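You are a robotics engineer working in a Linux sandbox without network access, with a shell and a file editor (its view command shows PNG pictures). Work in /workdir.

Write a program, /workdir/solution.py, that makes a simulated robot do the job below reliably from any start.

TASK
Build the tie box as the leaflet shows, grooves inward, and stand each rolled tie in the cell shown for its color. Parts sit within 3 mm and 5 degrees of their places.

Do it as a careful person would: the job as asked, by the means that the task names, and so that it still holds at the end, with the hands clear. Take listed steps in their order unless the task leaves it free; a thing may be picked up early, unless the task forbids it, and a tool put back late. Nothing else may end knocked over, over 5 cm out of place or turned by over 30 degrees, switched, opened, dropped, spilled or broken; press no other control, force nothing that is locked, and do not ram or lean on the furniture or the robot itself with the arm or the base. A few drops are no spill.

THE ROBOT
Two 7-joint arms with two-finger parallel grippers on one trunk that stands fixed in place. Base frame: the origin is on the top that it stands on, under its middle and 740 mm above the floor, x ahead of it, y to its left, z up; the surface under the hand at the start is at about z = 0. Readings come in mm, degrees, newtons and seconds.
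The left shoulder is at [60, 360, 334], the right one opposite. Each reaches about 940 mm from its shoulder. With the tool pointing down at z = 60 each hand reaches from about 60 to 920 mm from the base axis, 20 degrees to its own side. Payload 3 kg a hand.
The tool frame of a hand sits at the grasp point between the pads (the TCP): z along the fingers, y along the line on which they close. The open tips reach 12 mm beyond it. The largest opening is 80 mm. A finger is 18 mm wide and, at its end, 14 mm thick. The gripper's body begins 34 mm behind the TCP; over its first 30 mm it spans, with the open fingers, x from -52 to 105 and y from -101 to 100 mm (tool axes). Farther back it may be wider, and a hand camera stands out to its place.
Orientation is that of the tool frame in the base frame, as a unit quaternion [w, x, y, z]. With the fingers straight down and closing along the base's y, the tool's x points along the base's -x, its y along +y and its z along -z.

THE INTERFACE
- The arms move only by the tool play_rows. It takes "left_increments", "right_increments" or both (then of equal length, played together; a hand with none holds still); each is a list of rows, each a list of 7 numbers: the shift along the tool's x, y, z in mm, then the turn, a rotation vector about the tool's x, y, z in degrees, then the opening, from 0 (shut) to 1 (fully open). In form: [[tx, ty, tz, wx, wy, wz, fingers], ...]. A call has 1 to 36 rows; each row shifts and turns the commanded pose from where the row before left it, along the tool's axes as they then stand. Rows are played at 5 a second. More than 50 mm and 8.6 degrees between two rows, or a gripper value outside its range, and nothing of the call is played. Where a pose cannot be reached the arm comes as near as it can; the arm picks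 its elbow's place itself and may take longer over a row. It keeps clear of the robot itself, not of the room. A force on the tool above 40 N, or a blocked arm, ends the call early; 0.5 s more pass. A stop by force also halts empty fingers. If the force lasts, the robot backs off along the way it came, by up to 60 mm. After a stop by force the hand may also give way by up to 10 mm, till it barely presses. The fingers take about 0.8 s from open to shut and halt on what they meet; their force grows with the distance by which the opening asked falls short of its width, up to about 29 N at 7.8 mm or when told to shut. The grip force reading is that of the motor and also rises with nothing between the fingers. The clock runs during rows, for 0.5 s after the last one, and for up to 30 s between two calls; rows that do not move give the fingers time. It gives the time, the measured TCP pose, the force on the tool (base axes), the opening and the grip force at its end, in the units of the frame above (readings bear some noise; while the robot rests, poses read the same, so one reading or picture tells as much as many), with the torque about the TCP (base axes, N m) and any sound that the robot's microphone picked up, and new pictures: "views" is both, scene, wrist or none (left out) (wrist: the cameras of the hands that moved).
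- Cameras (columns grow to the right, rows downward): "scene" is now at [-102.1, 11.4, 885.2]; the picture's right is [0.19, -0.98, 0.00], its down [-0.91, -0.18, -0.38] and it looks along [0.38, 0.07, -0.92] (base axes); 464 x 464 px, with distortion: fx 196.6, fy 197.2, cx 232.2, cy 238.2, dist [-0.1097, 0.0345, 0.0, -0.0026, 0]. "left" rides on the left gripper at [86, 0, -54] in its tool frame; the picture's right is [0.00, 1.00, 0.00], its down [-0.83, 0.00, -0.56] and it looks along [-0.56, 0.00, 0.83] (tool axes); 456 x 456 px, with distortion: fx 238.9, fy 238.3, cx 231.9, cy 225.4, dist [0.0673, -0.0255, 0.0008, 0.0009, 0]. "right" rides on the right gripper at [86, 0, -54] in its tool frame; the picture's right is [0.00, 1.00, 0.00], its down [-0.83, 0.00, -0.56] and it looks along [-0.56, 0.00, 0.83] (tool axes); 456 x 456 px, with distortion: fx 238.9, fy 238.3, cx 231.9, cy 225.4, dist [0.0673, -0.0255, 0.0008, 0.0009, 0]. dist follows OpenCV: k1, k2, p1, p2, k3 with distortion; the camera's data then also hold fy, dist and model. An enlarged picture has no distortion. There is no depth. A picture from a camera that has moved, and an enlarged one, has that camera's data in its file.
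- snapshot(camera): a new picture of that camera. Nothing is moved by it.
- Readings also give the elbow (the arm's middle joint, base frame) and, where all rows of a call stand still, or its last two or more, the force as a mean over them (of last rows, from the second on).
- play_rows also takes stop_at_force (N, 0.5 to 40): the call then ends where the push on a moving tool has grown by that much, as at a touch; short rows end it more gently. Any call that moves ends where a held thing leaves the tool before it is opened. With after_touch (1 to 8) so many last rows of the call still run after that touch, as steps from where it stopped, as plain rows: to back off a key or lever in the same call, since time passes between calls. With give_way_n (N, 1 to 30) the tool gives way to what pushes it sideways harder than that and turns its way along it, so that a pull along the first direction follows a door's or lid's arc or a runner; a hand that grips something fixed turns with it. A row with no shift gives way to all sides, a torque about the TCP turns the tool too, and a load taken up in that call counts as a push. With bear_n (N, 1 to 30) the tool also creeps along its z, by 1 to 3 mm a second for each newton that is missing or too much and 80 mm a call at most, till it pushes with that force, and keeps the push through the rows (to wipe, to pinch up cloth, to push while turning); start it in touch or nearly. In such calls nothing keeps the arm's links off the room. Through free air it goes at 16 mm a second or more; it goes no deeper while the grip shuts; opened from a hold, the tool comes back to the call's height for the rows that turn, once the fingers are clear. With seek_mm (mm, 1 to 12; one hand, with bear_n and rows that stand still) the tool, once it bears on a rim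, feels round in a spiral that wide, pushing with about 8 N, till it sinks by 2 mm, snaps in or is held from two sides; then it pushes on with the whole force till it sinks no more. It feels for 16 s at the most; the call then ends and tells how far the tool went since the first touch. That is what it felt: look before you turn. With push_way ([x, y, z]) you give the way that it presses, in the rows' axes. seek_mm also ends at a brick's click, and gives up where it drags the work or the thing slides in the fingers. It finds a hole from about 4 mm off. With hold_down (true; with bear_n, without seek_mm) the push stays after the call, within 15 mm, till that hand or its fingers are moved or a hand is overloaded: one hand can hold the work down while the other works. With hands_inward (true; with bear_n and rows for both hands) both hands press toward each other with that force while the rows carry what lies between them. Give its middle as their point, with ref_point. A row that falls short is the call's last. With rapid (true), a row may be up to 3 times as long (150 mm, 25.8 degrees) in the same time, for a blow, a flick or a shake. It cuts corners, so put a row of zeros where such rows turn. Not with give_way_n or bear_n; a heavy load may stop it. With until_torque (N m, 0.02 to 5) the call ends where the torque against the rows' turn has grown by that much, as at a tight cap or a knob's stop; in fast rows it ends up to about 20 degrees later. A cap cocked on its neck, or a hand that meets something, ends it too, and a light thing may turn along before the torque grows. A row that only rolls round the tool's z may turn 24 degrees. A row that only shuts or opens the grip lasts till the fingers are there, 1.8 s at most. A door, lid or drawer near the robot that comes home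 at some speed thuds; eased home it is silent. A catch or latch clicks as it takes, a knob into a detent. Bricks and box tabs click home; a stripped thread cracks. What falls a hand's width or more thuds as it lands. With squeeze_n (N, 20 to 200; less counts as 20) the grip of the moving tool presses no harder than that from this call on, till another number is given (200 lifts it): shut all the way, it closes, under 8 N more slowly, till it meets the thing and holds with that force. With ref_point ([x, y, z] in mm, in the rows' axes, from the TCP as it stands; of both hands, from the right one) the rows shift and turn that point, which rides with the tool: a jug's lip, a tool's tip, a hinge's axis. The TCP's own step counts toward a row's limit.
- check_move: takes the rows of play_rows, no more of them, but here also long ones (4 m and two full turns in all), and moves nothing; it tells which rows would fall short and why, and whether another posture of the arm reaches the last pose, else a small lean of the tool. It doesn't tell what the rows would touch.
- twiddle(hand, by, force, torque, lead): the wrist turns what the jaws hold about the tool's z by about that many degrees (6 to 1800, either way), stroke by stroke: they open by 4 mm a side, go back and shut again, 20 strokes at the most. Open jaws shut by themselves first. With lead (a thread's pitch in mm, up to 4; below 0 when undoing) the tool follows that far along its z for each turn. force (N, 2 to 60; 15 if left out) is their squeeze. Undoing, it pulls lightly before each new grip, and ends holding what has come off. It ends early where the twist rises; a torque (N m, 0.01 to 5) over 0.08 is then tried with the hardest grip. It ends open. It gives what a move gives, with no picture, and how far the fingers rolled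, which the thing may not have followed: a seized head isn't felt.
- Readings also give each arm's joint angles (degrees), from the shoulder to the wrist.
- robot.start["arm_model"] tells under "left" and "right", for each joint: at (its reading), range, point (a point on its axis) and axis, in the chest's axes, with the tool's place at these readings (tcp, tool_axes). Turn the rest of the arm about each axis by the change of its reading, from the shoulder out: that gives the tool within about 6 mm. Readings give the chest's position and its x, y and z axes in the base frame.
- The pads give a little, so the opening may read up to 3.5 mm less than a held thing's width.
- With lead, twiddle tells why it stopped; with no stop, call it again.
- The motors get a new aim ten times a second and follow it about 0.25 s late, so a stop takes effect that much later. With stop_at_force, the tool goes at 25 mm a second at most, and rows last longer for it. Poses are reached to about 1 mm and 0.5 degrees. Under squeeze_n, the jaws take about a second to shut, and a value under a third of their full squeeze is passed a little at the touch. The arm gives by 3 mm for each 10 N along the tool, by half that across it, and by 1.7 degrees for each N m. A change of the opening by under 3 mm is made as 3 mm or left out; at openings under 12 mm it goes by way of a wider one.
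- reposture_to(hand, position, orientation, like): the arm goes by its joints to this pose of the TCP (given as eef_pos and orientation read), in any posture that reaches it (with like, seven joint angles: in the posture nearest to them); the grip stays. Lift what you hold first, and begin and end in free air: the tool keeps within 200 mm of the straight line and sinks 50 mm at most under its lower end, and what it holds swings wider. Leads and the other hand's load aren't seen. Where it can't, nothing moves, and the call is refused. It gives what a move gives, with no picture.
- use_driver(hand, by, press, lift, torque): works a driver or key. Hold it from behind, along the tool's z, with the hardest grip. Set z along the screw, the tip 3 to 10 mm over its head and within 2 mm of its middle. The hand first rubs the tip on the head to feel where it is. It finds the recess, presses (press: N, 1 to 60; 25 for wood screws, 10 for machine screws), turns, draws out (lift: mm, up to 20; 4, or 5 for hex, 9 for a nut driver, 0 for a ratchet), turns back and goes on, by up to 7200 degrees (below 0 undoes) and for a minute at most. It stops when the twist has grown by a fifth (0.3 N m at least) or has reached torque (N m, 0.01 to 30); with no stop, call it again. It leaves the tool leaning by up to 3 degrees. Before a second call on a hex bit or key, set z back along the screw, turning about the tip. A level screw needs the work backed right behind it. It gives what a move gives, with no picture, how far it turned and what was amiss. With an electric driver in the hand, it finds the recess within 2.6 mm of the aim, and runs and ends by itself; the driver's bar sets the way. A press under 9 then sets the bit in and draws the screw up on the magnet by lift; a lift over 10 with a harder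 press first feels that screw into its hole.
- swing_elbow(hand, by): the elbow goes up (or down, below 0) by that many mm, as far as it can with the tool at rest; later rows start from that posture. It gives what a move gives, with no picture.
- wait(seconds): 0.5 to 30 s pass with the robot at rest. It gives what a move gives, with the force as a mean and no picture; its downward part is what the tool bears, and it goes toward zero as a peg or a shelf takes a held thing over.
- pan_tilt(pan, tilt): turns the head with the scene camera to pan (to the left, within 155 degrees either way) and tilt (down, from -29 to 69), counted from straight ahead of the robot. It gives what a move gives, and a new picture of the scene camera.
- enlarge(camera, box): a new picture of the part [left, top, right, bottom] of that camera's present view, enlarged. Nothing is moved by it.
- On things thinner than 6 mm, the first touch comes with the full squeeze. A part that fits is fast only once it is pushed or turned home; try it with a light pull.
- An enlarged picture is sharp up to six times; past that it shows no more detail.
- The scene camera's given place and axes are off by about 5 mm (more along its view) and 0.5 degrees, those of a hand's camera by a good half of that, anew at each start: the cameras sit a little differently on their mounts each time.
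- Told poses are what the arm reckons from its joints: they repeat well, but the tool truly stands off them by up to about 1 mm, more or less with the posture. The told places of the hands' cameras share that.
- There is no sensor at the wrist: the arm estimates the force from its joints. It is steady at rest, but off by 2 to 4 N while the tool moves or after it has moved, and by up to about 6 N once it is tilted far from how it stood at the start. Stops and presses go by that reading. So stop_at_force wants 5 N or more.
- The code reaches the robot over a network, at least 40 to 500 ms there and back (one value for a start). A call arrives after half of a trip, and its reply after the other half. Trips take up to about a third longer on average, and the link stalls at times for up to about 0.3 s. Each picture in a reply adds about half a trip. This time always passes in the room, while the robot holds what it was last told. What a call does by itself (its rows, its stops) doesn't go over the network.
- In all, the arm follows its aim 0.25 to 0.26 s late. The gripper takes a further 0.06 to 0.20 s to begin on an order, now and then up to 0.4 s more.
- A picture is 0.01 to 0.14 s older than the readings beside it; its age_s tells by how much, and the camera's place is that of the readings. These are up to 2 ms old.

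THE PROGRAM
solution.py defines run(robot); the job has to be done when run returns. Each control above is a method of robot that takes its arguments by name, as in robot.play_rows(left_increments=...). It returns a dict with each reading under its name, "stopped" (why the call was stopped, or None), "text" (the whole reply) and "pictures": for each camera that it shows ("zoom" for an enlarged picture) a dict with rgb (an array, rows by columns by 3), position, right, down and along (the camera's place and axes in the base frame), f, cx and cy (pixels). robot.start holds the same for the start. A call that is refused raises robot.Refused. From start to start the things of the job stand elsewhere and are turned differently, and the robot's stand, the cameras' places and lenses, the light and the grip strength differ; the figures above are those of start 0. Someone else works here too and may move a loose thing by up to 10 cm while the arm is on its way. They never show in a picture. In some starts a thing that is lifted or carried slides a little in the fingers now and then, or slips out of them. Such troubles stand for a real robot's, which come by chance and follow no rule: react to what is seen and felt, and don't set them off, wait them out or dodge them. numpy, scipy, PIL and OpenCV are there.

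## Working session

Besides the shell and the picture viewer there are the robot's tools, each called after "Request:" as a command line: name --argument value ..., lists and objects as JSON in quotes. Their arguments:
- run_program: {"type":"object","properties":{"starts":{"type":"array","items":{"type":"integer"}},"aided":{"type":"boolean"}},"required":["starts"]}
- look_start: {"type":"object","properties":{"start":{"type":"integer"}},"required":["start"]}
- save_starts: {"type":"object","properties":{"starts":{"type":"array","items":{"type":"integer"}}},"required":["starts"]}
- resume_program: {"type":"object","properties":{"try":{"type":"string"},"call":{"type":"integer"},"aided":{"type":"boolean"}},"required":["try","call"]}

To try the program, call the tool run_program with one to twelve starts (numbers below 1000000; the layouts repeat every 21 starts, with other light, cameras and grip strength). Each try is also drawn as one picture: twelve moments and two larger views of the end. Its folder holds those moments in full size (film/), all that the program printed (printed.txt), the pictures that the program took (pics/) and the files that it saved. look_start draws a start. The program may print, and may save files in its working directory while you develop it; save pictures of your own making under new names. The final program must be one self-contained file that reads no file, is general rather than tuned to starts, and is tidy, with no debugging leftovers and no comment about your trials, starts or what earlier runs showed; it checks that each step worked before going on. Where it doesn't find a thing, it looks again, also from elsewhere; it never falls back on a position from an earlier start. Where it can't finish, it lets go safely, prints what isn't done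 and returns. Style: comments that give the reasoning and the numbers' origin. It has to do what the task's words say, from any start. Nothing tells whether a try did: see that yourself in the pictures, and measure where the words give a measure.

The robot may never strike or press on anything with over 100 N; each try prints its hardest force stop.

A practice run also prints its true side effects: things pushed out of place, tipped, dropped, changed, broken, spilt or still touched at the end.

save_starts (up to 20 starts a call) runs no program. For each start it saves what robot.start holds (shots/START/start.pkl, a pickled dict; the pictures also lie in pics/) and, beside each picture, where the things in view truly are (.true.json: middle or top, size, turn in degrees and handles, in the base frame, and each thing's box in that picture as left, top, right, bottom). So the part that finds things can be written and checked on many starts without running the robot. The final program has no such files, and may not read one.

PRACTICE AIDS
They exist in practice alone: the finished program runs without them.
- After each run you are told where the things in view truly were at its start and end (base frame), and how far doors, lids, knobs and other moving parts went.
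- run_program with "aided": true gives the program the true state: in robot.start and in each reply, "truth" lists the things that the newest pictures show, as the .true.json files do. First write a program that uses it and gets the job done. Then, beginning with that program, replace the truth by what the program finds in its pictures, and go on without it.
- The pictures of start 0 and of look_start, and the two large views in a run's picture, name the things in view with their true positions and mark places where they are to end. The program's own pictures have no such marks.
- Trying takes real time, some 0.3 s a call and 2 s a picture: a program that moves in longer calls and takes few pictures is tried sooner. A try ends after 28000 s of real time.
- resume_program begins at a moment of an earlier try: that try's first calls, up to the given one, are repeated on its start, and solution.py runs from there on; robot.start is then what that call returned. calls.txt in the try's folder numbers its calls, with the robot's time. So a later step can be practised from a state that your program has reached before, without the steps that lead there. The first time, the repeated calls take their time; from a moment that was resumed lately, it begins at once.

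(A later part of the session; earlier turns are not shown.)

```bash
cd /workdir && cat src/e_vision.py src/f_plan.py
```

```text
# ---------------------------------------------------------------------------------------------- finding things by colour

# Colours as measured against the table top, which takes out each camera's cast and exposure:
# log(red / green), log(blue / green), the tolerance of these two, and the range of log(brightness).
COLOURS = {
    'table': (0, 0, .09, -1, .7), 'red': (1.15, .2, .42, -2, .5), 'blue': (-.25, .75, .3, -2, .5),
    'yellow': (.33, -.95, .3, -1.2, .8), 'green': (-.6, -.3, .27, -2, .2), 'purple': (.52, .8, .27, -2, .5),
    'white': (.12, .1, .08, -.25, 1.2), 'felt': (.17, .02, .08, -.3, .6), 'post': (.38, -.36, .16, -1.3, .6),
    'dark wood': (.44, -.14, .17, -1.5, -.2), 'red wood': (.75, -.35, .24, -2.2, .1), 'pale wood': (.27, -.25, .13, -.9, .7),
    'teal': (-.7, .05, .3, -2, 0)}
CELL = 4    # of the grid on which things are searched; it covers the table
GRID = np.stack(np.meshgrid(np.arange(-140, 760, CELL), np.arange(-820, 900, CELL), indexing='ij'), -1).astype(float)


def tints(picture):
    """The picture in the terms of COLOURS."""
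    log = np.log(cv2.GaussianBlur(picture.rgb, (0, 0), 1) + 3)
    tint = np.dstack([log[..., 0] - log[..., 1], log[..., 2] - log[..., 1], log.mean(-1)])
    pale_green = norm(tint[..., :2] - (-.14, -.16)) < .13
    return tint - (np.median(tint[pale_green], 0) if pale_green.mean() > .02 else (-.12, -.17, np.median(tint[..., 2])))


def likeness(tint, colour):
    red, blue, tolerance, dark, bright = COLOURS[colour]
    lit = np.clip(np.minimum(tint[..., 2] - dark, bright - tint[..., 2]) / .15 + .5, 0, 1)
    return (np.clip(2.5 - 1.5 * norm(tint[..., :2] - (red, blue)) / tolerance, 0, 1) * lit).astype(np.float32)


def covered(picture, points, solids, grow):
    """Which points are hidden in the picture by the robot or by one of the solids."""
    rays = points - picture.eye
    hidden = np.zeros(len(points), bool)
    for solid in solids:
        hidden |= solid.hides(picture.eye, points, grow)
    for solid, margin in picture.screens:
        hidden |= solid.hides(picture.eye, points, margin)
    centres, lengths = picture.spheres[:, :3] - picture.eye, norm(rays)[:, None]
    along = np.clip(rays / lengths @ centres.T, 0, lengths)
    misses = norm(centres) ** 2 - 2 * along * (rays / lengths @ centres.T) + along ** 2
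    return hidden | (misses < picture.spheres[:, 3] ** 2).any(1)


class Evidence:
    """Where on the table some pictures show which colour, leaving out the robot and the things already explained."""

    def __init__(self, pictures):
        self.pictures, self.tints = pictures, [tints(picture) for picture in pictures]
        pixels = lattice(*[np.arange(1.5, len(pictures[0].rgb) + 8, 4)] * 2, [0])[:, 1::-1]
        self.grounds = [picture.on_level(pixels, 0) for picture in pictures]
        self.hidden = [covered(picture, ground, [], 0) for picture, ground in zip(pictures, self.grounds)]

    def explain(self, solids):
        for picture, ground, hidden in zip(self.pictures, self.grounds, self.hidden):
            for solid in solids:
                hidden |= solid.hides(picture.eye, ground, 4)

    def level(self, colour, z):
        """How much each cell of the grid, at height z, looks like the colour, and whether it is seen at all."""
        total = np.zeros(GRID.shape, np.float32)
        for picture, tint, hidden in zip(self.pictures, self.tints, self.hidden):
            side = round(len(hidden) ** .5)
            seen = cv2.resize(1 - hidden.reshape(side, side).astype(np.float32), None, fx=4, fy=4)[:len(tint), :len(tint)]
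            corner = np.r_[GRID[0, 0], z] - picture.eye
            rays = picture.pose[:3, :3].T @ np.c_[(0, CELL, 0), (CELL, 0, 0), corner]
            lens = np.array([[picture.f, 0, picture.centre[0]], [0, picture.f, picture.centre[1]], [0, 0, 1]])
            warped = cv2.warpPerspective(np.dstack([likeness(tint, colour) * seen, seen]), lens @ rays, GRID.shape[1::-1],
                                         flags=cv2.INTER_LINEAR | cv2.WARP_INVERSE_MAP)
            total += warped * ((GRID - GRID[0, 0]) @ picture.pose[:2, 2] + corner @ picture.pose[:3, 2] > 0)[..., None]
        return total[..., 0] / np.maximum(total[..., 1], 1), np.minimum(total[..., 1], 1)

    def best(self, shape, allowed=True, rest=np.eye(4), turns=None):
        """The score (1 at best) and the pose of the best match.  What is not seen counts a little for it."""
        layers = {}
        for colour, weight, points in shape.marks:
            for x, y, z in apply(rest, points):
                layers.setdefault((colour, round(z / 2) * 2), []).append((x, y, weight / len(points)))
        maps = {key: self.level(*key) for key in layers}
        maps = {key: like + .3 * (1 - seen) for key, (like, seen) in maps.items()}
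        half = int(max(norm(np.array(points)[:, :2]).max() for points in layers.values()) / CELL) + 1
        found = []
        for turn in turns or shape.turns:
            score = 0
            for key, points in layers.items():
                kernel = np.zeros((2 * half + 1,) * 2, np.float32)
                cells = np.round(np.array(points)[:, :2] @ rot(2, turn)[:2, :2].T / CELL).astype(int) + half
                np.add.at(kernel, tuple(cells.T), np.array(points)[:, 2])
                score = score + cv2.filter2D(maps[key], -1, kernel, borderType=cv2.BORDER_REPLICATE)
            score = np.where(allowed, cv2.GaussianBlur(score, (3, 3), 0), -1)
            at = np.unravel_index(score.argmax(), score.shape)
            found.append((float(score[at]), upright(*GRID[at], 0, turn) @ rest))
        return max(found, key=lambda match: match[0])


# ---------------------------------------------------------------------------------------------- measuring things by edges

def gradients(picture):
    """The colour gradients along the picture's columns and rows, and the least one that stands for an edge."""
    if picture.gradients is None:
        smooth = cv2.GaussianBlur(picture.rgb, (0, 0), .9)
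        du, dv = (cv2.Sobel(smooth, -1, *order, scale=1 / 8) for order in ((1, 0), (0, 1)))
        grain = np.percentile(np.hypot(norm(du), norm(dv)), 30)
        picture.gradients = du, dv, 1.5 * grain + .008 * smooth.mean(-1)
    return picture.gradients


def visible_edges(picture, shape, pose, solids, spacing):
    """Points about `spacing` pixels apart on those edges that the picture should show, and their directions."""
    edges, eye = shape.edges, apply(inv(pose), picture.eye)
    ends = picture.pixels(apply(pose, edges))
    counts = np.clip(norm(ends[:, 1] - ends[:, 0]) / spacing, 0, 200).round().astype(int)
    index = np.repeat(np.arange(len(edges)), counts)
    share = np.concatenate([(np.arange(count) + .5) / max(count, 1) for count in counts])
    ways = edges[index, 1] - edges[index, 0]
    points = edges[index, 0] + share[:, None] * ways
    placed = apply(pose, points)
    keep = picture.inside(picture.pixels(placed), 4) & ((placed - picture.eye) @ picture.pose[:3, 2] > 15)
    for solid in shape.blocks:
        keep &= ~solid.hides(eye, points, -.3)
    keep[keep] = ~covered(picture, placed[keep], solids, .7)
    return points[keep], ways[keep] / norm(ways[keep])[:, None]


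def normals_of(picture, pose, points, ways):
    pixels = picture.pixels(apply(pose, points))
    along = picture.pixels(apply(pose, points + ways)) - pixels
    return pixels, along[:, ::-1] * (-1, 1) / (norm(along)[:, None] + 1e-9)


def search(picture, shape, pose, ranges, solids):
    """Tries a grid of shifts and turns within `ranges`, then finer ones, for the pose whose edges lie best on
    the picture's.  Returns the length of edge that agrees, in pixels, and that pose."""
    du, dv, floor = gradients(picture)
    uu, vv, uv = (du * du).sum(-1), (dv * dv).sum(-1), (du * dv).sum(-1)
    # Edges as vectors of twice their angle, so that they can be blurred; strong ones count no more than clear ones.
    field = np.dstack([uu - vv, 2 * uv]) / (uu + vv + (2.5 * floor) ** 2)[..., None]
    pixel = norm(apply(pose, (0, 0, shape.height / 2)) - picture.eye) / picture.f
    levers = np.r_[1, 1, 1, np.radians([max(shape.size, shape.height) * .7] * 2 + [shape.size * .7])]
    spans = np.array(ranges) * levers
    while True:
        step = max(spans.max() / (5 if (spans > 0).sum() < 4 else 3), .8 * pixel)
        points, ways = visible_edges(picture, shape, pose, solids, max(5, step / pixel))
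        if len(points) < 6:
            return 0, pose
        moves = np.array(list(itertools.product(*[np.linspace(-s, s, 2 * int(np.ceil(s / step)) + 1) for s in spans]))) / levers
        turns = pose[:3, :3] @ Rotation.from_rotvec(moves[:, 3:], degrees=True).as_matrix()
        pixels = picture.pixels(points @ np.swapaxes(turns, 1, 2) + apply(pose, moves[:, None, :3]))
        x, y = normals_of(picture, pose, points, ways)[1].T
        blurred = cv2.GaussianBlur(field, (0, 0), max(.6 * step / pixel, .6))
        scores = (picture.sample(blurred, pixels) * np.c_[x * x - y * y, 2 * x * y]).sum((1, 2))
        pose = pose @ motion(moves[scores.argmax()])
        if step <= 1.5 * pixel:
            return 5 * scores.max(), pose
        spans = np.minimum(spans, 1.5 * step)


def match_edges(picture, shape, pose, solids, reach):
    """For points on the model's edges, the nearest edge in the picture within `reach` pixels across them.

    Returns the points that have one, the normals, the edges' places along these, and how many points were tried.
    """
    points, ways = visible_edges(picture, shape, pose, solids, 4)
    if not len(points):
        return points, np.zeros((0, 2)), np.zeros(0), 0
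    pixels, normals = normals_of(picture, pose, points, ways)
    du, dv, floor = gradients(picture)
    steps = np.arange(-reach - .5, reach + .6, .5)
    probes = pixels[:, None, None] + normals[:, None, None] * steps[:, None, None] + (normals[:, ::-1] * (-1, 1))[:, None, None] * [[-1.5], [0], [1.5]]
    across = norm((picture.sample(du, probes) * normals[:, 0, None, None, None] + picture.sample(dv, probes) * normals[:, 1, None, None, None]).mean(2))
    across /= picture.sample(floor, pixels)[:, None]
    before, here, after = across[:, :-2], across[:, 1:-1], across[:, 2:]
    merit = np.where((here > before) & (here >= after) & (here > 1.3), np.sqrt(here) * np.exp(-(steps[1:-1] / reach) ** 2), 0)
    rows, best = np.arange(len(points)), merit.argmax(1)
    before, here, after = before[rows, best], here[rows, best], after[rows, best]
    offsets = steps[1:-1][best] + .25 * (before - after) / np.minimum(before - 2 * here + after, -1e-6)
    found = merit.max(1) > 0
    return points[found], normals[found], ((pixels * normals).sum(1) + offsets)[found], len(points)


def misfit(picture, pose, matches):
    points, normals, places, _ = matches
    return (picture.pixels(apply(pose, points)) * normals).sum(1) - places


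def fit(pictures, shape, pose, spread, solids, prior=None):
    """Refines a nearly right pose.  `spread` tells how far it may be off `prior` along and about its own axes.

    Returns the pose, the share of its visible edges that lie on edges of the pictures, and their length in pixels.
    """
    prior, spread = pose if prior is None else prior, np.maximum(spread, 1e-3)
    for reach in 4, 3, 2:
        matches = [match_edges(picture, shape, pose, solids, reach) for picture in pictures]
        for _ in range(3):
            errors = np.array([np.concatenate([misfit(picture, pose @ motion(v), m) for picture, m in zip(pictures, matches)])
                               for v in np.vstack([np.zeros(6), .01 * np.eye(6)])])
            J, weights = (errors[1:] - errors[0]) / .01, 1 / (1 + (errors[0] / (.25 * reach)) ** 2)
            pose = pose @ motion(np.linalg.solve(J * weights @ J.T + np.diag(spread ** -2.),
                                                 difference(pose, prior) / spread ** 2 - J * weights @ errors[0]))
    agreeing = (np.abs(errors[0]) < 1.2).sum()
    return pose, agreeing / max(sum(m[3] for m in matches), 1), 4 * agreeing


def find_roll(picture, pose, reach, solids):
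    """Finds the middle of a tie's top, round which the lines of its spiral run, within `reach` mm of the pose.

    Returns the pose and how well the edges there run round it: 0.55 to 0.8 on a tie, under 0.25 elsewhere.
    """
    step, radius = .5, 22
    span = np.arange(-reach - radius, reach + radius + .1, step)
    points = apply(pose, lattice(span, span, [75]))
    pixels = picture.pixels(points)
    top = np.log(picture.sample(picture.rgb.max(-1), pixels) + 3).reshape(len(span), -1)
    slope = np.stack(np.gradient(cv2.GaussianBlur(top, (0, 0), 1.2)), -1) @ (1, 1j)
    seen = (picture.inside(pixels) & ~covered(picture, points, solids, 1)).reshape(top.shape)
    around = lattice(*[np.arange(-radius, radius + .1, step)] * 2, [0]) @ (1, 1j, 0)
    band = (np.abs(around) > 6) & (np.abs(around) < radius)
    kernel = (band * np.exp(-2j * np.angle(around))).reshape(round(len(around) ** .5), -1) / band.sum()
    scores = fftconvolve(seen * slope ** 2 / (np.abs(slope) ** 2 + .02 ** 2), kernel, 'valid').real
    best = np.array(np.unravel_index(scores.argmax(), scores.shape))
    return pose @ frame((*(best * step - reach), 0)), scores.max()


def calibrate(camera, pictures, base, solids, camera_spread, base_spread):
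    """Finds how the camera truly sits, from pictures of the base, and corrects the base's pose with it."""
    matches = []
    for picture in pictures:
        pose = search(picture, BASE, base.pose, (16, 16, 0, 0, 0, 3), solids)[1]
        pose = fit([picture], BASE, pose, (9, 9, 6, 1, 1, 3), solids)[0]
        matches.append(match_edges(picture, BASE, pose, solids, 2))
    # Besides, each view may be off a little by itself, as the arm's told poses are.
    spread = np.r_[camera_spread, base_spread, np.tile([.3] * 3 + [.06] * 3, len(pictures))]

    def errors(scaled):
        v = (scaled * spread).reshape(-1, 6)
        for picture, own in zip(pictures, v[2:]):
            picture.pose = picture.told @ motion(v[0] + own)
        pixels = np.concatenate([misfit(picture, base.pose @ motion(v[1]), m) for picture, m in zip(pictures, matches)])
        return np.r_[np.arcsinh(3 * pixels) / 3, scaled]

    result = least_squares(errors, np.zeros(len(spread)))
    if np.mean(np.abs(result.fun[:-len(spread)]) < .4) < .7 or min(len(m[0]) for m in matches) < 25:
        raise Trouble(f'the {camera.name} camera does not see the base clearly')
    v = (result.x * spread).reshape(-1, 6)
    camera.correction, base.pose = motion(v[0]), base.pose @ motion(v[1])
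    for picture in pictures:
        picture.pose = picture.told @ camera.correction
    return result, v


# ---------------------------------------------------------------------------------------------- planning

def turned(T, angles):
    return [T @ upright(0, 0, 0, angle) for angle in angles]


def same_poses(shape, pose):
    """The poses in which the part looks and serves the same as in this one."""
    if shape.round:
        return turned(pose, range(0, 360, 15))
    return turned(pose, (0, 180) if shape.half[1] < 3 else (0,))    # dividers have no inner side


def grips(shape):
    """Ways to hold a part, best first: (cost, pose of the tool in the part's frame).

    The hand may lean about the line on which it closes, so the pads still lie flat; that lets it reach beside
    the mast and close to its own shoulder.  At a positive lean the camera's side is the higher one.
    """
    found = []
    for lean in 0, 10, 20, 30, 40, 50, -10, -18:
        cost = abs(lean) * (.8 if lean > 0 else 1.5) + max(lean - 30, 0)
        height = shape.height - 9 + 6 * np.sin(np.radians(abs(lean)))
        if shape.round:
            places = [(0, 0, 0)]
        elif shape is POST:
            places = [(0, 0, yaw) for yaw in range(0, 360, 90)]
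        else:
            # A board's end is measured best straight below the camera, and has to be in its view.
            below = (rot(1, lean) @ CAMERA)[0]
            ends = np.arange(86, 30, -14)
            places = [(.4 * abs(end - below) + .5 * max(abs(shape.half[0] - end) - 20, 0), side * (end - shape.half[0]), 90 - 90 * side)
                      for end in np.r_[ends, ends[0] + 14] for side in (1, -1)
                      if (end * np.cos(np.radians(lean)) < CAMERA[0] + 1 if lean >= 0 else end < 80)]
        found += [(cost + more, frame((x, 0, height), rot(2, yaw) @ FINGERS_DOWN @ rot(1, lean))) for more, x, yaw in places]
    return sorted(found, key=lambda grip: grip[0])


def load_spheres(shape, pose):
    """Spheres that hold a part at that pose."""
    radius = max(13, shape.half[1] * 1.25)
    xs = np.linspace(-1, 1, int(shape.half[0] / 10) + 1) * (shape.half[0] - 8) if shape.long else [0]
    centres = apply(pose, lattice(xs, [0], np.linspace(radius - 4, shape.height + 4 - radius, 3)))
    return np.c_[centres, np.full(len(centres), radius)]


class Move:
    """A plan to carry a part: the hand, its grip, the poses from and to, and the ways down to both."""

    def __init__(self, cost=np.inf, hand=None, grip=None, source=None, target=None, pick=None, place=None):
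        self.cost, self.hand, self.grip, self.source, self.target = cost, hand, grip, source, target
        self.pick, self.place = pick, place


class Table:
    """What stands where, and how the arms can get at it."""

    def __init__(self, hands):
        self.hands = hands
        self.things = []
        self.room = []         # the walls
        self.kept_free = []    # where nothing may be put down

    def other(self, hand):
        return self.hands[1 - self.hands.index(hand)]

    def solids(self, *but):
        return [solid for thing in self.things if thing not in but for solid in thing.solids]

    def space(self, hand, width, but=(), load=None, other=None):
        """The space for one arm while the other stands at rest, or as the spheres `other` tell."""
        idle = self.other(hand)
        top = block((-300, 1000), (-1000, 1000), (-50, 0))
        return Space(hand.arm, self.solids(*but) + [top], MAST + idle.arm.foot(16) + self.room,
                     idle.spheres(idle.rest) if other is None else other, width, load)

    def plan(self, thing, targets, but=()):
        """The best move of the thing to each of the targets, as if the things `but` were not there."""
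        shape, moves = thing.shape, [Move() for _ in targets]
        lift = shape.height + 14 if shape.long else 55    # a board has to clear the tops of the others
        for hand in self.hands:
            taking = self.space(hand, shape.thickness + open_by(shape), [thing, *but])
            leaving = self.space(hand, shape.thickness + LET_GO, [thing, *but])

            def best_way(space, pose, grip, lift):
                ways = []
                for same in same_poses(shape, pose):
                    ways.append((*space.way_down(same @ grip, lift), same))
                return min(ways, key=lambda way: way[0])

            for cost, grip in grips(shape):
                if cost + 5 >= max(move.cost for move in moves):
                    break
                pick = best_way(taking, thing.pose, grip, lift)
                for i, target in enumerate(targets):
                    if cost + pick[0] + 5 < moves[i].cost:
                        place = best_way(leaving, target, grip, 92 if shape.round else 72 if shape.long else 55)
                        if cost + pick[0] + place[0] < moves[i].cost:
                            moves[i] = Move(cost + pick[0] + place[0], hand, grip, pick[3], place[3], pick[1:3], place[1:3])
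        return moves

    def approach(self, grasps, width, but, lift=55):
        """The easiest of the tool poses `grasps`, given as (cost, pose): the hand, the pose and the way down to it."""
        best = np.inf, None, None, None
        for hand in self.hands:
            space = self.space(hand, width, but)
            for cost, grasp in grasps:
                if cost + 5 < best[0]:
                    more, *way = space.way_down(grasp, lift)
                    best = min(best, (cost + more, hand, grasp, way), key=lambda option: option[0])
        if best[1] is None:
            raise Trouble('no hand can reach there')
        return best[1:]

    def free_spots(self, shape, count):
        """Places on the table with room round them, within easy reach of both arms if that can be."""
        points = lattice(range(200, 600, 20), range(-560, 561, 20), [15])
        room = np.min([solid.distance(points) for solid in self.solids() + self.room + self.kept_free], 0) - shape.size
        shoulders = np.array([norm(points[:, :2] - hand.arm.shoulder[:2]) for hand in self.hands])
        merit = np.minimum(room, 70) - .1 * np.abs(shoulders - 470).min(0) - .03 * shoulders.max(0)
        merit[(room < 15) | (norm(points[:, :2]) < 230) | (shoulders.min(0) < 270)] = -np.inf
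        spots = []
        while len(spots) < count and np.isfinite(merit.max()):
            spots.append(points[merit.argmax(), :2])
            merit[norm(points[:, :2] - spots[-1]) < 70] = -np.inf
        return spots


def open_by(shape):
    """How much wider than a part the jaws open to take it: the boards stand too close for more."""
    return 7 if shape.long else 14


LET_GO = 6    # how much wider than a part they open to leave it

# The leaflet's steps 2 to 6: the places in the base's frame, all with the grooves inward.
STEPS = [
    ('corner post', [upright(x * PEG[0], y * PEG[1], FLOOR, yaw) for x, y, yaw in ((-1, -1, 0), (1, -1, 90), (1, 1, 180), (-1, 1, 270))]),
    ('long wall', [upright(0, -PEG[1], FLOOR, 0), upright(0, PEG[1], FLOOR, 180)]),
    ('short wall', [upright(PEG[0], 0, FLOOR, 90), upright(-PEG[0], 0, FLOOR, 270)]),
    ('long divider', [upright(0, 0, FLOOR)]),
    ('cross divider', [upright(x * PITCH / 2, 0, FLOOR, 90) for x in (-1, 1)])]
# Steps 7 and 8: the back row of cells, then the front row.
CELLS = [upright(x * PITCH, y * PITCH / 2, FLOOR) for y in (1, -1) for x in (-1, 0, 1)]
```

```bash
cd /workdir && cat src/g_look.py
```

```text
# ---------------------------------------------------------------------------------------------- looking about

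LOOSE = {**{colour + ' tie': (shape, 1) for colour, shape in TIES.items()}, 'corner post': (POST, 4)}
# Where the scene camera cannot see: before the shoulders, round the mast and beside the arms' feet.
BLIND_SPOTS = [(190, -440), (100, 0), (200, 420), (0, -100), (0, 100), (60, -240), (60, 240), (200, -600), (480, -300), (400, 60)]


class Lookout(Table):
    """Moves the arms about and keeps the poses of all things up to date."""

    def __init__(self, robot):
        super().__init__([Hand(robot, name) for name in ('left', 'right')])
        self.robot, self.scene = robot, Camera(robot, 'scene')
        self.base = self.rack = self.leaflet = None
        self.on_table = True
        self.doubts = []    # spots where something may stand that was not seen well

    def named(self, name):
        return [thing for thing in self.things if thing.name == name]

    def hiders(self, *but):
        return self.solids(*but) + [solid.moved(hand.pose @ hand.in_hand) for hand in self.hands
                                    if hand.held and hand.held not in but for solid in hand.held.shape.hull]

    def mask(self, picture, hand=None, tool=None):
        """Notes in the picture what parts of the robot may be in view."""
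        picture.screens = [(solid, 6) for solid in MAST + self.hands[0].arm.foot() + self.hands[1].arm.foot()]
        picture.spheres = np.vstack([h.spheres(h.q)[:14 if h is hand else None] for h in self.hands]) + (0, 0, 0, 8)
        if hand:
            picture.screens += [(solid.moved(tool), 1.5) for solid in hand_blocks(hand.width)]
        return picture

    def shoot(self, hand=None, points=None):
        """A picture of the points by the hand's camera, or by the scene camera."""
        picture = (hand or self.scene).shoot(points)
        return self.mask(picture, hand, hand and hand.pose)

    def share_seen(self, picture, points, *but):
        ahead = (points - picture.eye) @ picture.pose[:3, 2] > 15
        return np.mean(ahead & picture.inside(picture.pixels(points)) & ~covered(picture, points, self.hiders(*but), 0))

    def travel(self, hand, q):
        """Brings the arm to the posture q, after the other one has got out of the way."""
        for mover, goal in (self.other(hand), self.other(hand).rest), (hand, q):
            if mover.posture is not goal:
                idle = self.other(mover)
                load = mover.held and load_spheres(mover.held.shape, mover.in_hand)
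                for posture in self.space(mover, mover.width, (), load, idle.spheres(idle.q)).route(mover.q, goal):
                    mover.reposture(posture)
                mover.posture = goal
                mover.settle()

    def viewpoints(self, hand, points, distance, but=()):
        """Postures from which the hand's camera sees the points, as (cost, posture, tool pose), best first."""
        space, found = self.space(hand, hand.width), []
        view = copy.copy(hand.camera.view)
        # The fingers leave the view free from -9 to 51 degrees off the tool's z.
        centre = CAMERA + distance * rot(1, -21)[:, 2]
        for yaw, lean, roll in itertools.product(range(0, 360, 30), (21, 0, 45), (0, -25, 25)):
            R = rot(2, yaw) @ FINGERS_DOWN @ rot(1, lean) @ rot(0, roll)
            T = frame(points.mean(0) - R @ centre, R)
            if (lean == 21 or not roll) and space.hand_gap(T) > 35 and space.tool_spheres(T, False)[0][:, 2].min() > 125:
                view.pose = T @ hand.mount
                cost = 150 * (1 - self.share_seen(self.mask(view, hand, T), points, *but)) + .8 * np.hypot(lean - 21, roll)
                found += [(cost + more, q, T) for more, q in space.best_postures(T, 1, hand.q)]
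        return sorted(found, key=lambda option: option[0])

    def go_and_see(self, points, distance, but=(), rank=0):
        """Brings the hand that sees the points best to its viewpoint, or to a later choice, and returns that hand."""
        options = [(cost + 25 * (self.other(hand).posture is not self.other(hand).rest), hand, q)
                   for hand in self.hands for cost, q, _ in self.viewpoints(hand, points, distance, but)[:12]]
        if not options:
            raise Trouble('no camera gets a view')
        _, hand, q = sorted(options, key=lambda option: option[0])[3 * rank % len(options)]
        self.travel(hand, q)
        return hand

    def locate(self, picture, thing, reach, turns=(0,), turn=4):
        """Measures a loose part that stands within `reach` mm of its pose, and within `turn` degrees of one of `turns`.

        False if the picture does not show it there.
        """
        shape, solids = thing.shape, self.hiders(thing)
        if shape.round:
            pose, score = find_roll(picture, thing.pose, reach, solids)
            found = score > .4 and norm(pose[:3, 3] - thing.pose[:3, 3]) < reach
        else:
            tries = sorted((search(picture, shape, pose, (reach, reach, 0, 0, 0, turn), solids) for pose in turned(thing.pose, turns)),
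                           key=lambda result: -result[0])
            pose, score, length = max((fit([picture], shape, pose, (5, 5, 0, 0, 0, turn), solids) for _, pose in tries[:4]),
                                      key=lambda result: result[1] * result[2])
            found = score > .6 and length > 100
        log('  locate', thing.name, '%.2f' % score, found, pose[:2, 3], difference(thing.pose, pose)[[0, 1, 5]])  #D
        if found:
            thing.pose = pose
        return found

    def look_closely(self, hand, thing, reach):
        """Measures a loose part in an enlargement, however it is turned."""
        picture = self.shoot(hand, thing.corners(reach + 6))
        return self.locate(picture, thing, reach, range(0, 360, 30), 15)

    def loose(self):
        """The ties and posts that stand on the table."""
        return [thing for thing in self.things if thing.name in LOOSE and thing.seat is None]

    def take_stock(self, hand, pictures):
        """Checks the ties and posts that these pictures show, forgets those that are gone and finds missing ones."""
        evidence = Evidence(pictures)
        for thing in self.loose():
            top = apply(thing.pose, core(thing.shape.half[0], [thing.shape.height + .5]))
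            picture = max(pictures, key=lambda picture: self.share_seen(picture, top, thing))
            blur = norm(top[0] - picture.eye) / picture.f    # mm per pixel
            if self.share_seen(picture, top, thing) < 1 or blur > (1 if hand else 2.5):
                continue
            if hand:
                there = self.locate(picture, thing, 6)
            else:
                there = evidence.best(thing.shape, norm(GRID - thing.pose[:2, 3]) < 7)[0] > .6
            if not there and not self.look_closely(hand, thing, 16):
                self.things.remove(thing)
                self.doubts.append(thing.pose[:2, 3])
        evidence.explain(self.hiders())
        for name in self.missing():
            shape, allowed = LOOSE[name][0], self.on_table
            for _ in range(7):
                room = np.min([solid.distance(np.dstack([GRID, np.full(GRID.shape[:2], 10)])) for solid in self.solids()], 0)
                score, pose = evidence.best(shape, allowed & (room > shape.half[0] - 6))
                if score < .56 or name not in self.missing():
                    break
                thing = Thing(name, shape, pose)
                if self.look_closely(hand, thing, 16 if shape.round else 10):
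                    self.things.append(thing)
                    evidence.explain(thing.solids)
                else:
                    self.doubts.append(pose[:2, 3])
                    allowed = allowed & (norm(GRID - pose[:2, 3]) > 30)

    def missing(self):
        held = [hand.held.name for hand in self.hands if hand.held]
        return [name for name, (_, count) in LOOSE.items() if len(self.named(name)) + held.count(name) < count]

    def park(self):
        """Brings both arms to where they hide the least from the scene camera."""
        self.travel(self.hands[0], self.hands[1].rest)

    def overview(self):
        """Three enlargements of the scene camera that together show the table."""
        self.park()
        return [self.shoot(None, lattice((-60, 600), (y - 270, y + 270), (0, 75))) for y in (-380, 70, 500)]

    def search_table(self):
        """Looks for missing ties and posts: from above, then with the hands' cameras, from two sides if need be."""
        for rank in range(2):
            if self.missing():
                self.take_stock(None, self.overview())
            for spot in self.doubts[-4:] + BLIND_SPOTS:
                if self.missing():
                    hand = self.go_and_see(ring(circle(35, 8) + spot, [30]), 270, rank=rank)
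                    self.take_stock(hand, [self.shoot(hand)])
        self.doubts = []
        if self.missing():
            raise Trouble('cannot find: ' + ', '.join(self.missing()))

    def survey(self):
        """Finds the table's edges and everything on it, and calibrates the cameras."""
        for hand in self.hands:    # up and back, away from whatever may stand on the table
            x, y, z = hand.pose[:3, 3]
            hand.move(raised(hand.pose, 40), frame((min(x, x / 2 + 280), y, max(z, 390)), hand.pose[:3, :3]), step=45)
        self.park()
        evidence = Evidence([self.shoot()])
        green = cv2.blur(evidence.level('table', 0)[0], (9, 9)) > .8
        xs, ys = GRID[green.sum(1) > 25, 0, 0], GRID[0, green.sum(0) > 25, 1]
        self.on_table = ((GRID > (xs[0], ys[0])) & (GRID < (xs[-1], ys[-1]))).all(-1)
        # The table stands against the back wall and 200 mm from the wall on the right.
        self.room = [block((xs[-1], 2000), (-2000, 2000), (-100, 1500)), block((-900, 2000), (-2000, ys[0] - 170), (-100, 1500))]
        score, pose = evidence.best(CAN, self.on_table)
        if score > .55:
            self.things.append(Thing('spray can', CAN, pose))

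        tiles = self.overview()
        evidence = Evidence(tiles)
        for name, shape in ('leaflet', LEAFLET), ('base', BASE), ('rack', RACK):
            score, pose = evidence.best(shape, self.on_table)
            self.things.append(Thing(name, shape, pose))
            evidence.explain([solid.moved(pose) for solid in shape.blocks])
        self.leaflet, self.base, self.rack = self.things[-3:]
        self.things += [Thing(name, BOARDS[name], self.rack.pose @ T) for name, T in RACKED]

        for hand in self.hands:
            pictures, taken = [], []
            options = self.viewpoints(hand, apply(self.base.pose, ring(rectangle(104, 68), [FLOOR])), 250, [self.base])
            for _ in range(4):    # good views, as unlike each other as can be
                _, q, T = min(options, key=lambda o: o[0] + .2 * np.abs(o[1] - hand.q).max()
                              - 1.5 * min([60] + [norm(difference(t, o[2])[3:]) for t in taken]))
                self.travel(hand, q)
                taken.append(T)
                pictures.append(self.shoot(hand, self.base.corners(25)))
            calibrate(hand.camera, pictures, self.base, self.solids(self.base), [3] * 3 + [.4] * 3, (15, 15, .3, .03, .03, 3))
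        # Brass reflects less blue than the wood does on the far side.
        blues = [np.mean([picture.sample(tints(picture), picture.pixels(apply(pose, PLATE)))[:, 1] for picture in pictures])
                 for pose in turned(self.base.pose, (0, 180))]
        self.base.pose = turned(self.base.pose, (0, 180))[np.argmin(blues)]
        calibrate(self.scene, tiles[1:2], self.base, self.solids(self.base), [6] * 3 + [.6] * 3, [.01] * 6)

        hand = self.go_and_see(self.rack.corners(), 330, self.racked() + [self.rack])
        self.find_rack(self.shoot(hand, self.rack.corners(30)), 26, 6)
        self.search_table()

    def racked(self):
        return [thing for thing in self.things if thing.name in BOARDS and thing.seat is None
                and self.rack.solids[0].distance(thing.pose[:3, 3]) < 0]

    def find_rack(self, picture, reach, turn):
        boards = self.racked()
        shape, solids = together(boards, self.rack.pose), self.hiders(*boards)
        pose = search(picture, shape, self.rack.pose, (reach, reach, 0, 0, 0, turn), solids)[1]
        pose, share, _ = fit([picture], shape, pose, (5, 5, 0, 0, 0, 2), solids)
        log('rack', share, difference(self.rack.pose, pose))  #D
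        shift = pose @ inv(self.rack.pose)
        for thing in boards + [self.rack]:
            thing.pose = shift @ thing.pose

    def read_leaflet(self):
        """The colours that the leaflet's view from above shows in the cells."""
        spots = np.array([PLAN_SCALE * ring(circle(16, 12) + cell[:2, 3], [0]) for cell in CELLS])
        known = np.array([COLOURS[colour][:2] for colour in TIES])
        known -= known.mean(0)
        for attempt in range(4):
            plan = self.leaflet.pose @ PLAN
            hand = self.go_and_see(apply(plan, spots.mean(1)), 260, [self.leaflet], attempt - 1) if attempt else self.park()
            picture = self.shoot(hand, apply(plan, lattice((-130, 130), (-70, 70), [0])))
            solids = self.hiders(self.leaflet)
            pose = search(picture, LEAFLET, self.leaflet.pose, (20, 20, 0, 0, 0, 4), solids)[1]
            pose, share, _ = fit([picture], LEAFLET, pose, (8, 8, 6, 1, 1, 3), solids)
            seen = np.median(picture.sample(tints(picture), picture.pixels(apply(pose @ PLAN, spots)))[..., :2], 1)
            seen -= seen.mean(0)    # print is paler than silk, so only the pattern of the colours is compared
            order = linear_sum_assignment(-seen @ known.T)[1]
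            log('leaflet', share, (seen * known[order]).sum() / norm(seen.ravel()) / norm(known.ravel()), order, difference(self.leaflet.pose, pose))  #D
            if share > .6 and (seen * known[order]).sum() > .9 * norm(seen.ravel()) * norm(known.ravel()):
                return [list(TIES)[i] for i in order]
        raise Trouble('cannot read the leaflet')
```

```bash
cd /workdir && sed -n 1,260p src/h_build.py
```

```text
# ---------------------------------------------------------------------------------------------- building

def level(T, z=0):
    return upright(T[0, 3], T[1, 3], z, yaw_of(T))


def rim_of(shape):
    """How far above its place a part's foot meets what it goes into: peg, posts or walls."""
    return 14 if shape is POST else 60 if shape.half[1] == 4.5 else 50


def ends_of(shape):
    return lattice((-shape.half[0], shape.half[0]), [0], [0])


# Offsets to try where a part meets a rim: it has 0.5 mm of play to each side.
SIDEWAYS = 0, 0, .5, -.5, 0, .9, -.9, .3, -.3, 1.3, -1.3, .6, -.6, 1.8, -1.8
AROUND = [(0, 0), *circle(.6, 4), *circle(1, 8), *circle(.5, 8)[1::2]]


class Builder(Lookout):
    def seated(self):
        return [thing for thing in self.things if thing.seat is not None]

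    def put_base(self, pose):
        self.base.pose = pose
        for thing in self.seated():
            thing.pose = pose @ thing.seat

    def find_box(self, hand, picture, reach=0):
        """Measures the base with all that is built on it as one piece; tells whether that worked."""
        parts = [self.base] + [thing for thing in self.seated() if not thing.shape.round]
        shape, solids, pose = together(parts, self.base.pose), self.hiders(*parts), self.base.pose
        if reach:
            pose = search(picture, shape, level(pose), (reach, reach, 0, 0, 0, reach / 3), solids)[1]
        # Height and tilt are left as free as the arm's told pose is unsure.
        pose, share, length = fit([picture], shape, pose, (3, 3, .4, .08, .08, .3), solids, level(pose))
        log('  box %.2f %d' % (share, length), difference(self.base.pose, pose), 'z %.2f tilt %.2f' % (pose[2, 3], tilt_of(pose)))  #D
        if share > .5:
            self.put_base(pose)
        return share > .5

    def find_load(self, hand, picture, reach=0):
        """Measures how the held part lies between the pads; tells whether that worked.

        It turns there under a light touch but hardly slides, and seen from above the two look much alike.
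        So a slide, of up to `reach` mm, is believed only where it explains the picture clearly better.
        """
        thing = hand.held
        thing.pose, solids = hand.pose @ hand.gripped, self.hiders(thing)
        shape, start = together([thing], hand.pose), hand.pose @ hand.in_hand @ inv(hand.gripped)
        pose, share, length = fit([picture], shape, start, (.15, .3, .15, .1, 3, .1), solids, hand.pose)
        slid = False
        if reach:
            for guess in start, *(search(picture, shape, start, (r, 0, r, 0, r, 0), solids)[1] for r in (reach / 2, reach)):
                prior = hand.pose @ motion(difference(hand.pose, guess) * (1, 0, 1, 0, 1, 0))
                other = fit([picture], shape, guess, (3, .3, 3, .1, 3, .1), solids, prior)
                if other[2] > (1 if slid else 1.1) * length:
                    (pose, share, length), slid = other, True
        log('  load %.2f %d' % (share, length), difference(hand.pose, pose), 'SLID' * slid)  #D
        if share > .5:
            hand.in_hand = inv(hand.pose) @ pose @ hand.gripped
            if slid:
                hand.gripped = self.between_pads(hand.in_hand)
        return share > .5

    @staticmethod
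    def between_pads(T):
        """The nearest pose to T, in the tool frame, in which a part lies flat and midway between the pads."""
        across = T[:3, :3] @ T[1, :3].round()
        return frame(T[:3, 3] * (1, 0, 1), Rotation.from_rotvec(np.cross(across, (0, 1, 0))).as_matrix() @ T[:3, :3])

    def find_seat(self, thing, picture):
        """Measures how a part sits in the box; tells whether that worked."""
        solids = self.hiders(thing)
        if thing.shape.round:
            pose, score = find_roll(picture, thing.pose, 10, solids)
            found = score > .4
        else:
            pose, score, length = fit([picture], thing.shape, thing.pose, (1, 1, .7, .5, .5, 2), solids)
            found = score > .6 and length > 100
        if found:
            thing.pose, thing.seat = pose, inv(self.base.pose) @ pose
        log('  seat', thing.name, '%.2f' % score, found, difference(thing.place, thing.seat))  #D
        return found

    def inspect(self):
        """Measures each part of the box from above, and from other sides those that are not seen well."""
        unseen = self.seated()
        for rank in range(4):
            hand = self.go_and_see(apply(self.base.pose, ring(PEGS, (FLOOR, 72))), 270, [self.base] + self.seated(), rank)
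            picture = self.shoot(hand, apply(self.base.pose, ring(rectangle(140, 105), (0, 72))))
            if self.find_box(hand, picture, 6) or self.find_box(hand, picture, 20):
                unseen = [thing for thing in self.seated() if not self.find_seat(thing, picture) and thing in unseen]
                self.put_base(level(self.base.pose))
                if not unseen:
                    return
            else:
                self.search_box()
        raise Trouble('cannot see in the box: ' + ', '.join(thing.name for thing in unseen))

    def search_box(self):
        """Finds the box again after it has been moved."""
        parts = [self.base] + self.seated()
        evidence = Evidence(self.overview())
        turns = np.arange(-40, 41, 4) + yaw_of(self.base.pose)
        near = norm(GRID - self.base.pose[:2, 3]) < 130
        self.put_base(evidence.best(together(parts, self.base.pose), near, turns=list(turns))[1])

    def fitted(self, shape, place):
        """Where a part fits best, given how the parts that it goes into really stand."""
        if shape is POST:    # outward within its play, which leaves the walls more room
            return place @ frame((-.25, -.25, 0))
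        if shape.round:
            return place
        ends = apply(place, ends_of(shape) + (0, 0, 50))
        for end in ends:
            holder = min(self.seated(), key=lambda thing: thing.shape.hull[0].moved(thing.place).distance(end))
            end[:] = apply(holder.seat @ inv(holder.place), end)
        return upright(*ends.mean(0)[:2], FLOOR, np.degrees(np.arctan2(*(ends[1] - ends[0])[1::-1])))

    def take(self, thing, move):
        """Picks a part up as planned; False if things turn out to stand so that the plan no longer holds."""
        hand, shape = move.hand, thing.shape
        hand.grip(shape.thickness + open_by(shape))
        self.travel(hand, move.pick[0])
        picture = self.shoot(hand)
        self.take_stock(hand, [picture])
        if thing not in self.things:
            return False
        if thing in self.racked():
            self.find_rack(picture, 4, 1)
        if not self.locate(self.shoot(hand, thing.corners(12)), thing, 5, turn=1 if shape.long else 4):
            if not shape.long:
                self.things.remove(thing)
            raise Trouble(f'the {thing.name} is not where it was')
        source = min(same_poses(shape, thing.pose), key=lambda pose: norm(difference(move.source, pose)[3:]))
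        grasp, off = source @ move.grip, difference(move.source, source)
        above = frame((move.pick[1] - move.source @ move.grip)[:3, 3]) @ grasp
        way = np.array([grasp + share * (above - grasp) for share in (0, .2, .4, .7, 1)])
        if norm(off[:3]) > 15 or norm(off[3:]) > 8 or self.space(hand, hand.width, [thing]).hand_gap(way).min() < -1:
            return False
        self.close_on(hand, above, grasp, shape.thickness)
        self.things.remove(thing)
        hand.held = thing
        hand.in_hand = hand.gripped = self.between_pads(inv(hand.pose) @ source)
        hand.move(above)
        return True

    @staticmethod
    def close_on(hand, above, grasp, thickness):
        """Comes down from `above` and grips something of that thickness."""
        opening = hand.opening
        hand.move(above)
        hand.trim(.5)
        if hand.move(grasp, stop_at_force=8):
            hand.grip(0)
            log('gripped', hand.width, difference(grasp, hand.pose), hand.force)  #D
            if abs(hand.width - thickness + 1) < 3:
                return
            hand.grip(opening)
        hand.move(above)
        raise Trouble('the fingers did not get hold')

    def let_go(self, hand, pose, lift):
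        """Leaves the held part at that pose and withdraws by the shift `lift`."""
        thing, hand.held = hand.held, None
        thing.pose = pose
        self.things.append(thing)
        hand.grip(thing.shape.thickness + LET_GO)
        hand.move(frame(lift) @ hand.aim)

    def watch(self, hand, reach=0):
        """Measures the held part and the box in one picture, so that errors of the arm and camera cancel."""
        if hand.width < hand.held.shape.thickness - 4:
            raise Trouble(f'the {hand.held.name} has slipped out')
        picture = self.shoot(hand)
        # A tie has no sharp outline, and with 7 mm of room to each side its pose at the grip is good enough.
        if not (hand.held.shape.round or self.find_load(hand, picture, reach) or self.find_load(hand, picture, 12)):
            raise Trouble(f'lost sight of the {hand.held.name}')
        if not (self.find_box(hand, picture, reach) or self.find_box(hand, picture, 12)):
            raise Trouble('lost sight of the box')

    def offset(self, hand, seat, point):
        """How far a point of the held part is from where it would be at `seat`, in the part's axes."""
        return apply(inv(self.base.pose @ seat) @ hand.pose @ hand.in_hand, point) - point

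    def carry(self, hand, *seats, **options):
        """Moves the held part through these poses in the base's frame."""
        return hand.move(*[self.base.pose @ seat @ inv(hand.in_hand) for seat in seats], **options)

    def hover(self, hand, path, point, tolerances):
        """Brings a point of the held part just above the rim; path(h) is the part's pose with that point h above it.

        The joints stick and slip, which scatters each approach by about 0.3 mm.  So it is repeated till one is good,
        always from above, since the joints then do not jump as they go on downward.
        """
        for _ in range(12):
            self.carry(hand, *map(path, (9, 6, 4, 2.5)))
            if (np.abs(self.offset(hand, path(2.5), point)) < tolerances).all():
                self.watch(hand)
                if (np.abs(self.offset(hand, path(2.5), point)) < tolerances).all():
                    return
            log('  hover', self.offset(hand, path(2.5), point))  #D
            hand.trim(.5)

    def enter(self, hand, path, point, tolerances, nudges):
        """Pecks till a point of the held part has gone past the rim; path(h) is its pose with that point h above it."""
        for nudge in nudges:
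            def nudged(height):
                return path(height) @ frame((*nudge, 0))

            self.hover(hand, nudged, point, tolerances)
            before = self.offset(hand, path(0), point)
            self.carry(hand, nudged(-4.5), stop_at_force=8)
            self.watch(hand)
            after = self.offset(hand, path(0), point)
            log('PECK', hand.held.name, np.array(point), nudge, before, after, 'IN' if after[2] < -2.3 else 'BLOCKED', hand.force)  #D
            if after[2] < -2.3:
                return
            self.carry(hand, nudged(6))
            self.watch(hand, 4)
        raise Trouble(f'the {hand.held.name} does not go in')

    def enter_board(self, hand, rim):
        """Sets a board into its grooves one end at a time, since each has only 0.5 mm of play to either side.

        The far end, which the camera cannot see, goes in first and short of its groove's bottom.  It is then pushed
        against that bottom, whose post or wall yields a little, and that leaves the near end room to swing down.
        """
        half = hand.held.shape.half
        way = -np.sign(hand.in_hand[0, 0])
        far = way * np.array([half[0], 0, 0])

        def sloping(along, far_height, near_height):
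            slope = way * np.degrees(np.arcsin((near_height - far_height) / 2 / half[0]))
            return rim @ frame(far + (way * along, 0, far_height), rot(1, slope)) @ frame(-far)

        nudges = [(0, side) for side in SIDEWAYS]
        self.enter(hand, lambda height: sloping(-half[1] / 2.8, height, height + 11), far, (.7, .25, 1), nudges)
        self.enter(hand, lambda height: sloping(.8, -5.5, height), -far, (.5, .25, 1), nudges)

    def lower(self, hand, seat):
        """Pushes the held part home.  Where it catches, it is lifted a little and set aside by a part of its play."""
        below_pads = apply(inv(hand.in_hand), (0, 0, 0)) * (1, 0, 0)
        for nudge in AROUND:
            height = self.offset(hand, seat, below_pads)[2]
            self.carry(hand, *[raised(seat @ frame((*nudge, 0)), z) for z in (height + 2 * any(nudge), -2)], stop_at_force=8)
            height = self.offset(hand, seat, below_pads)[2]
            log('LOWER', nudge, '%.1f' % height, hand.force, bool(hand.stopped))  #D
            self.watch(hand)
            log('  ends', self.offset(hand, seat, ends_of(hand.held.shape)).ravel())  #D
            if self.offset(hand, seat, below_pads)[2] < (10 if hand.held.shape.round else 1.8):
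                return
        raise Trouble(f'the {hand.held.name} does not go home')

    def insert(self, hand, move, place):
        thing, shape = hand.held, hand.held.shape
```

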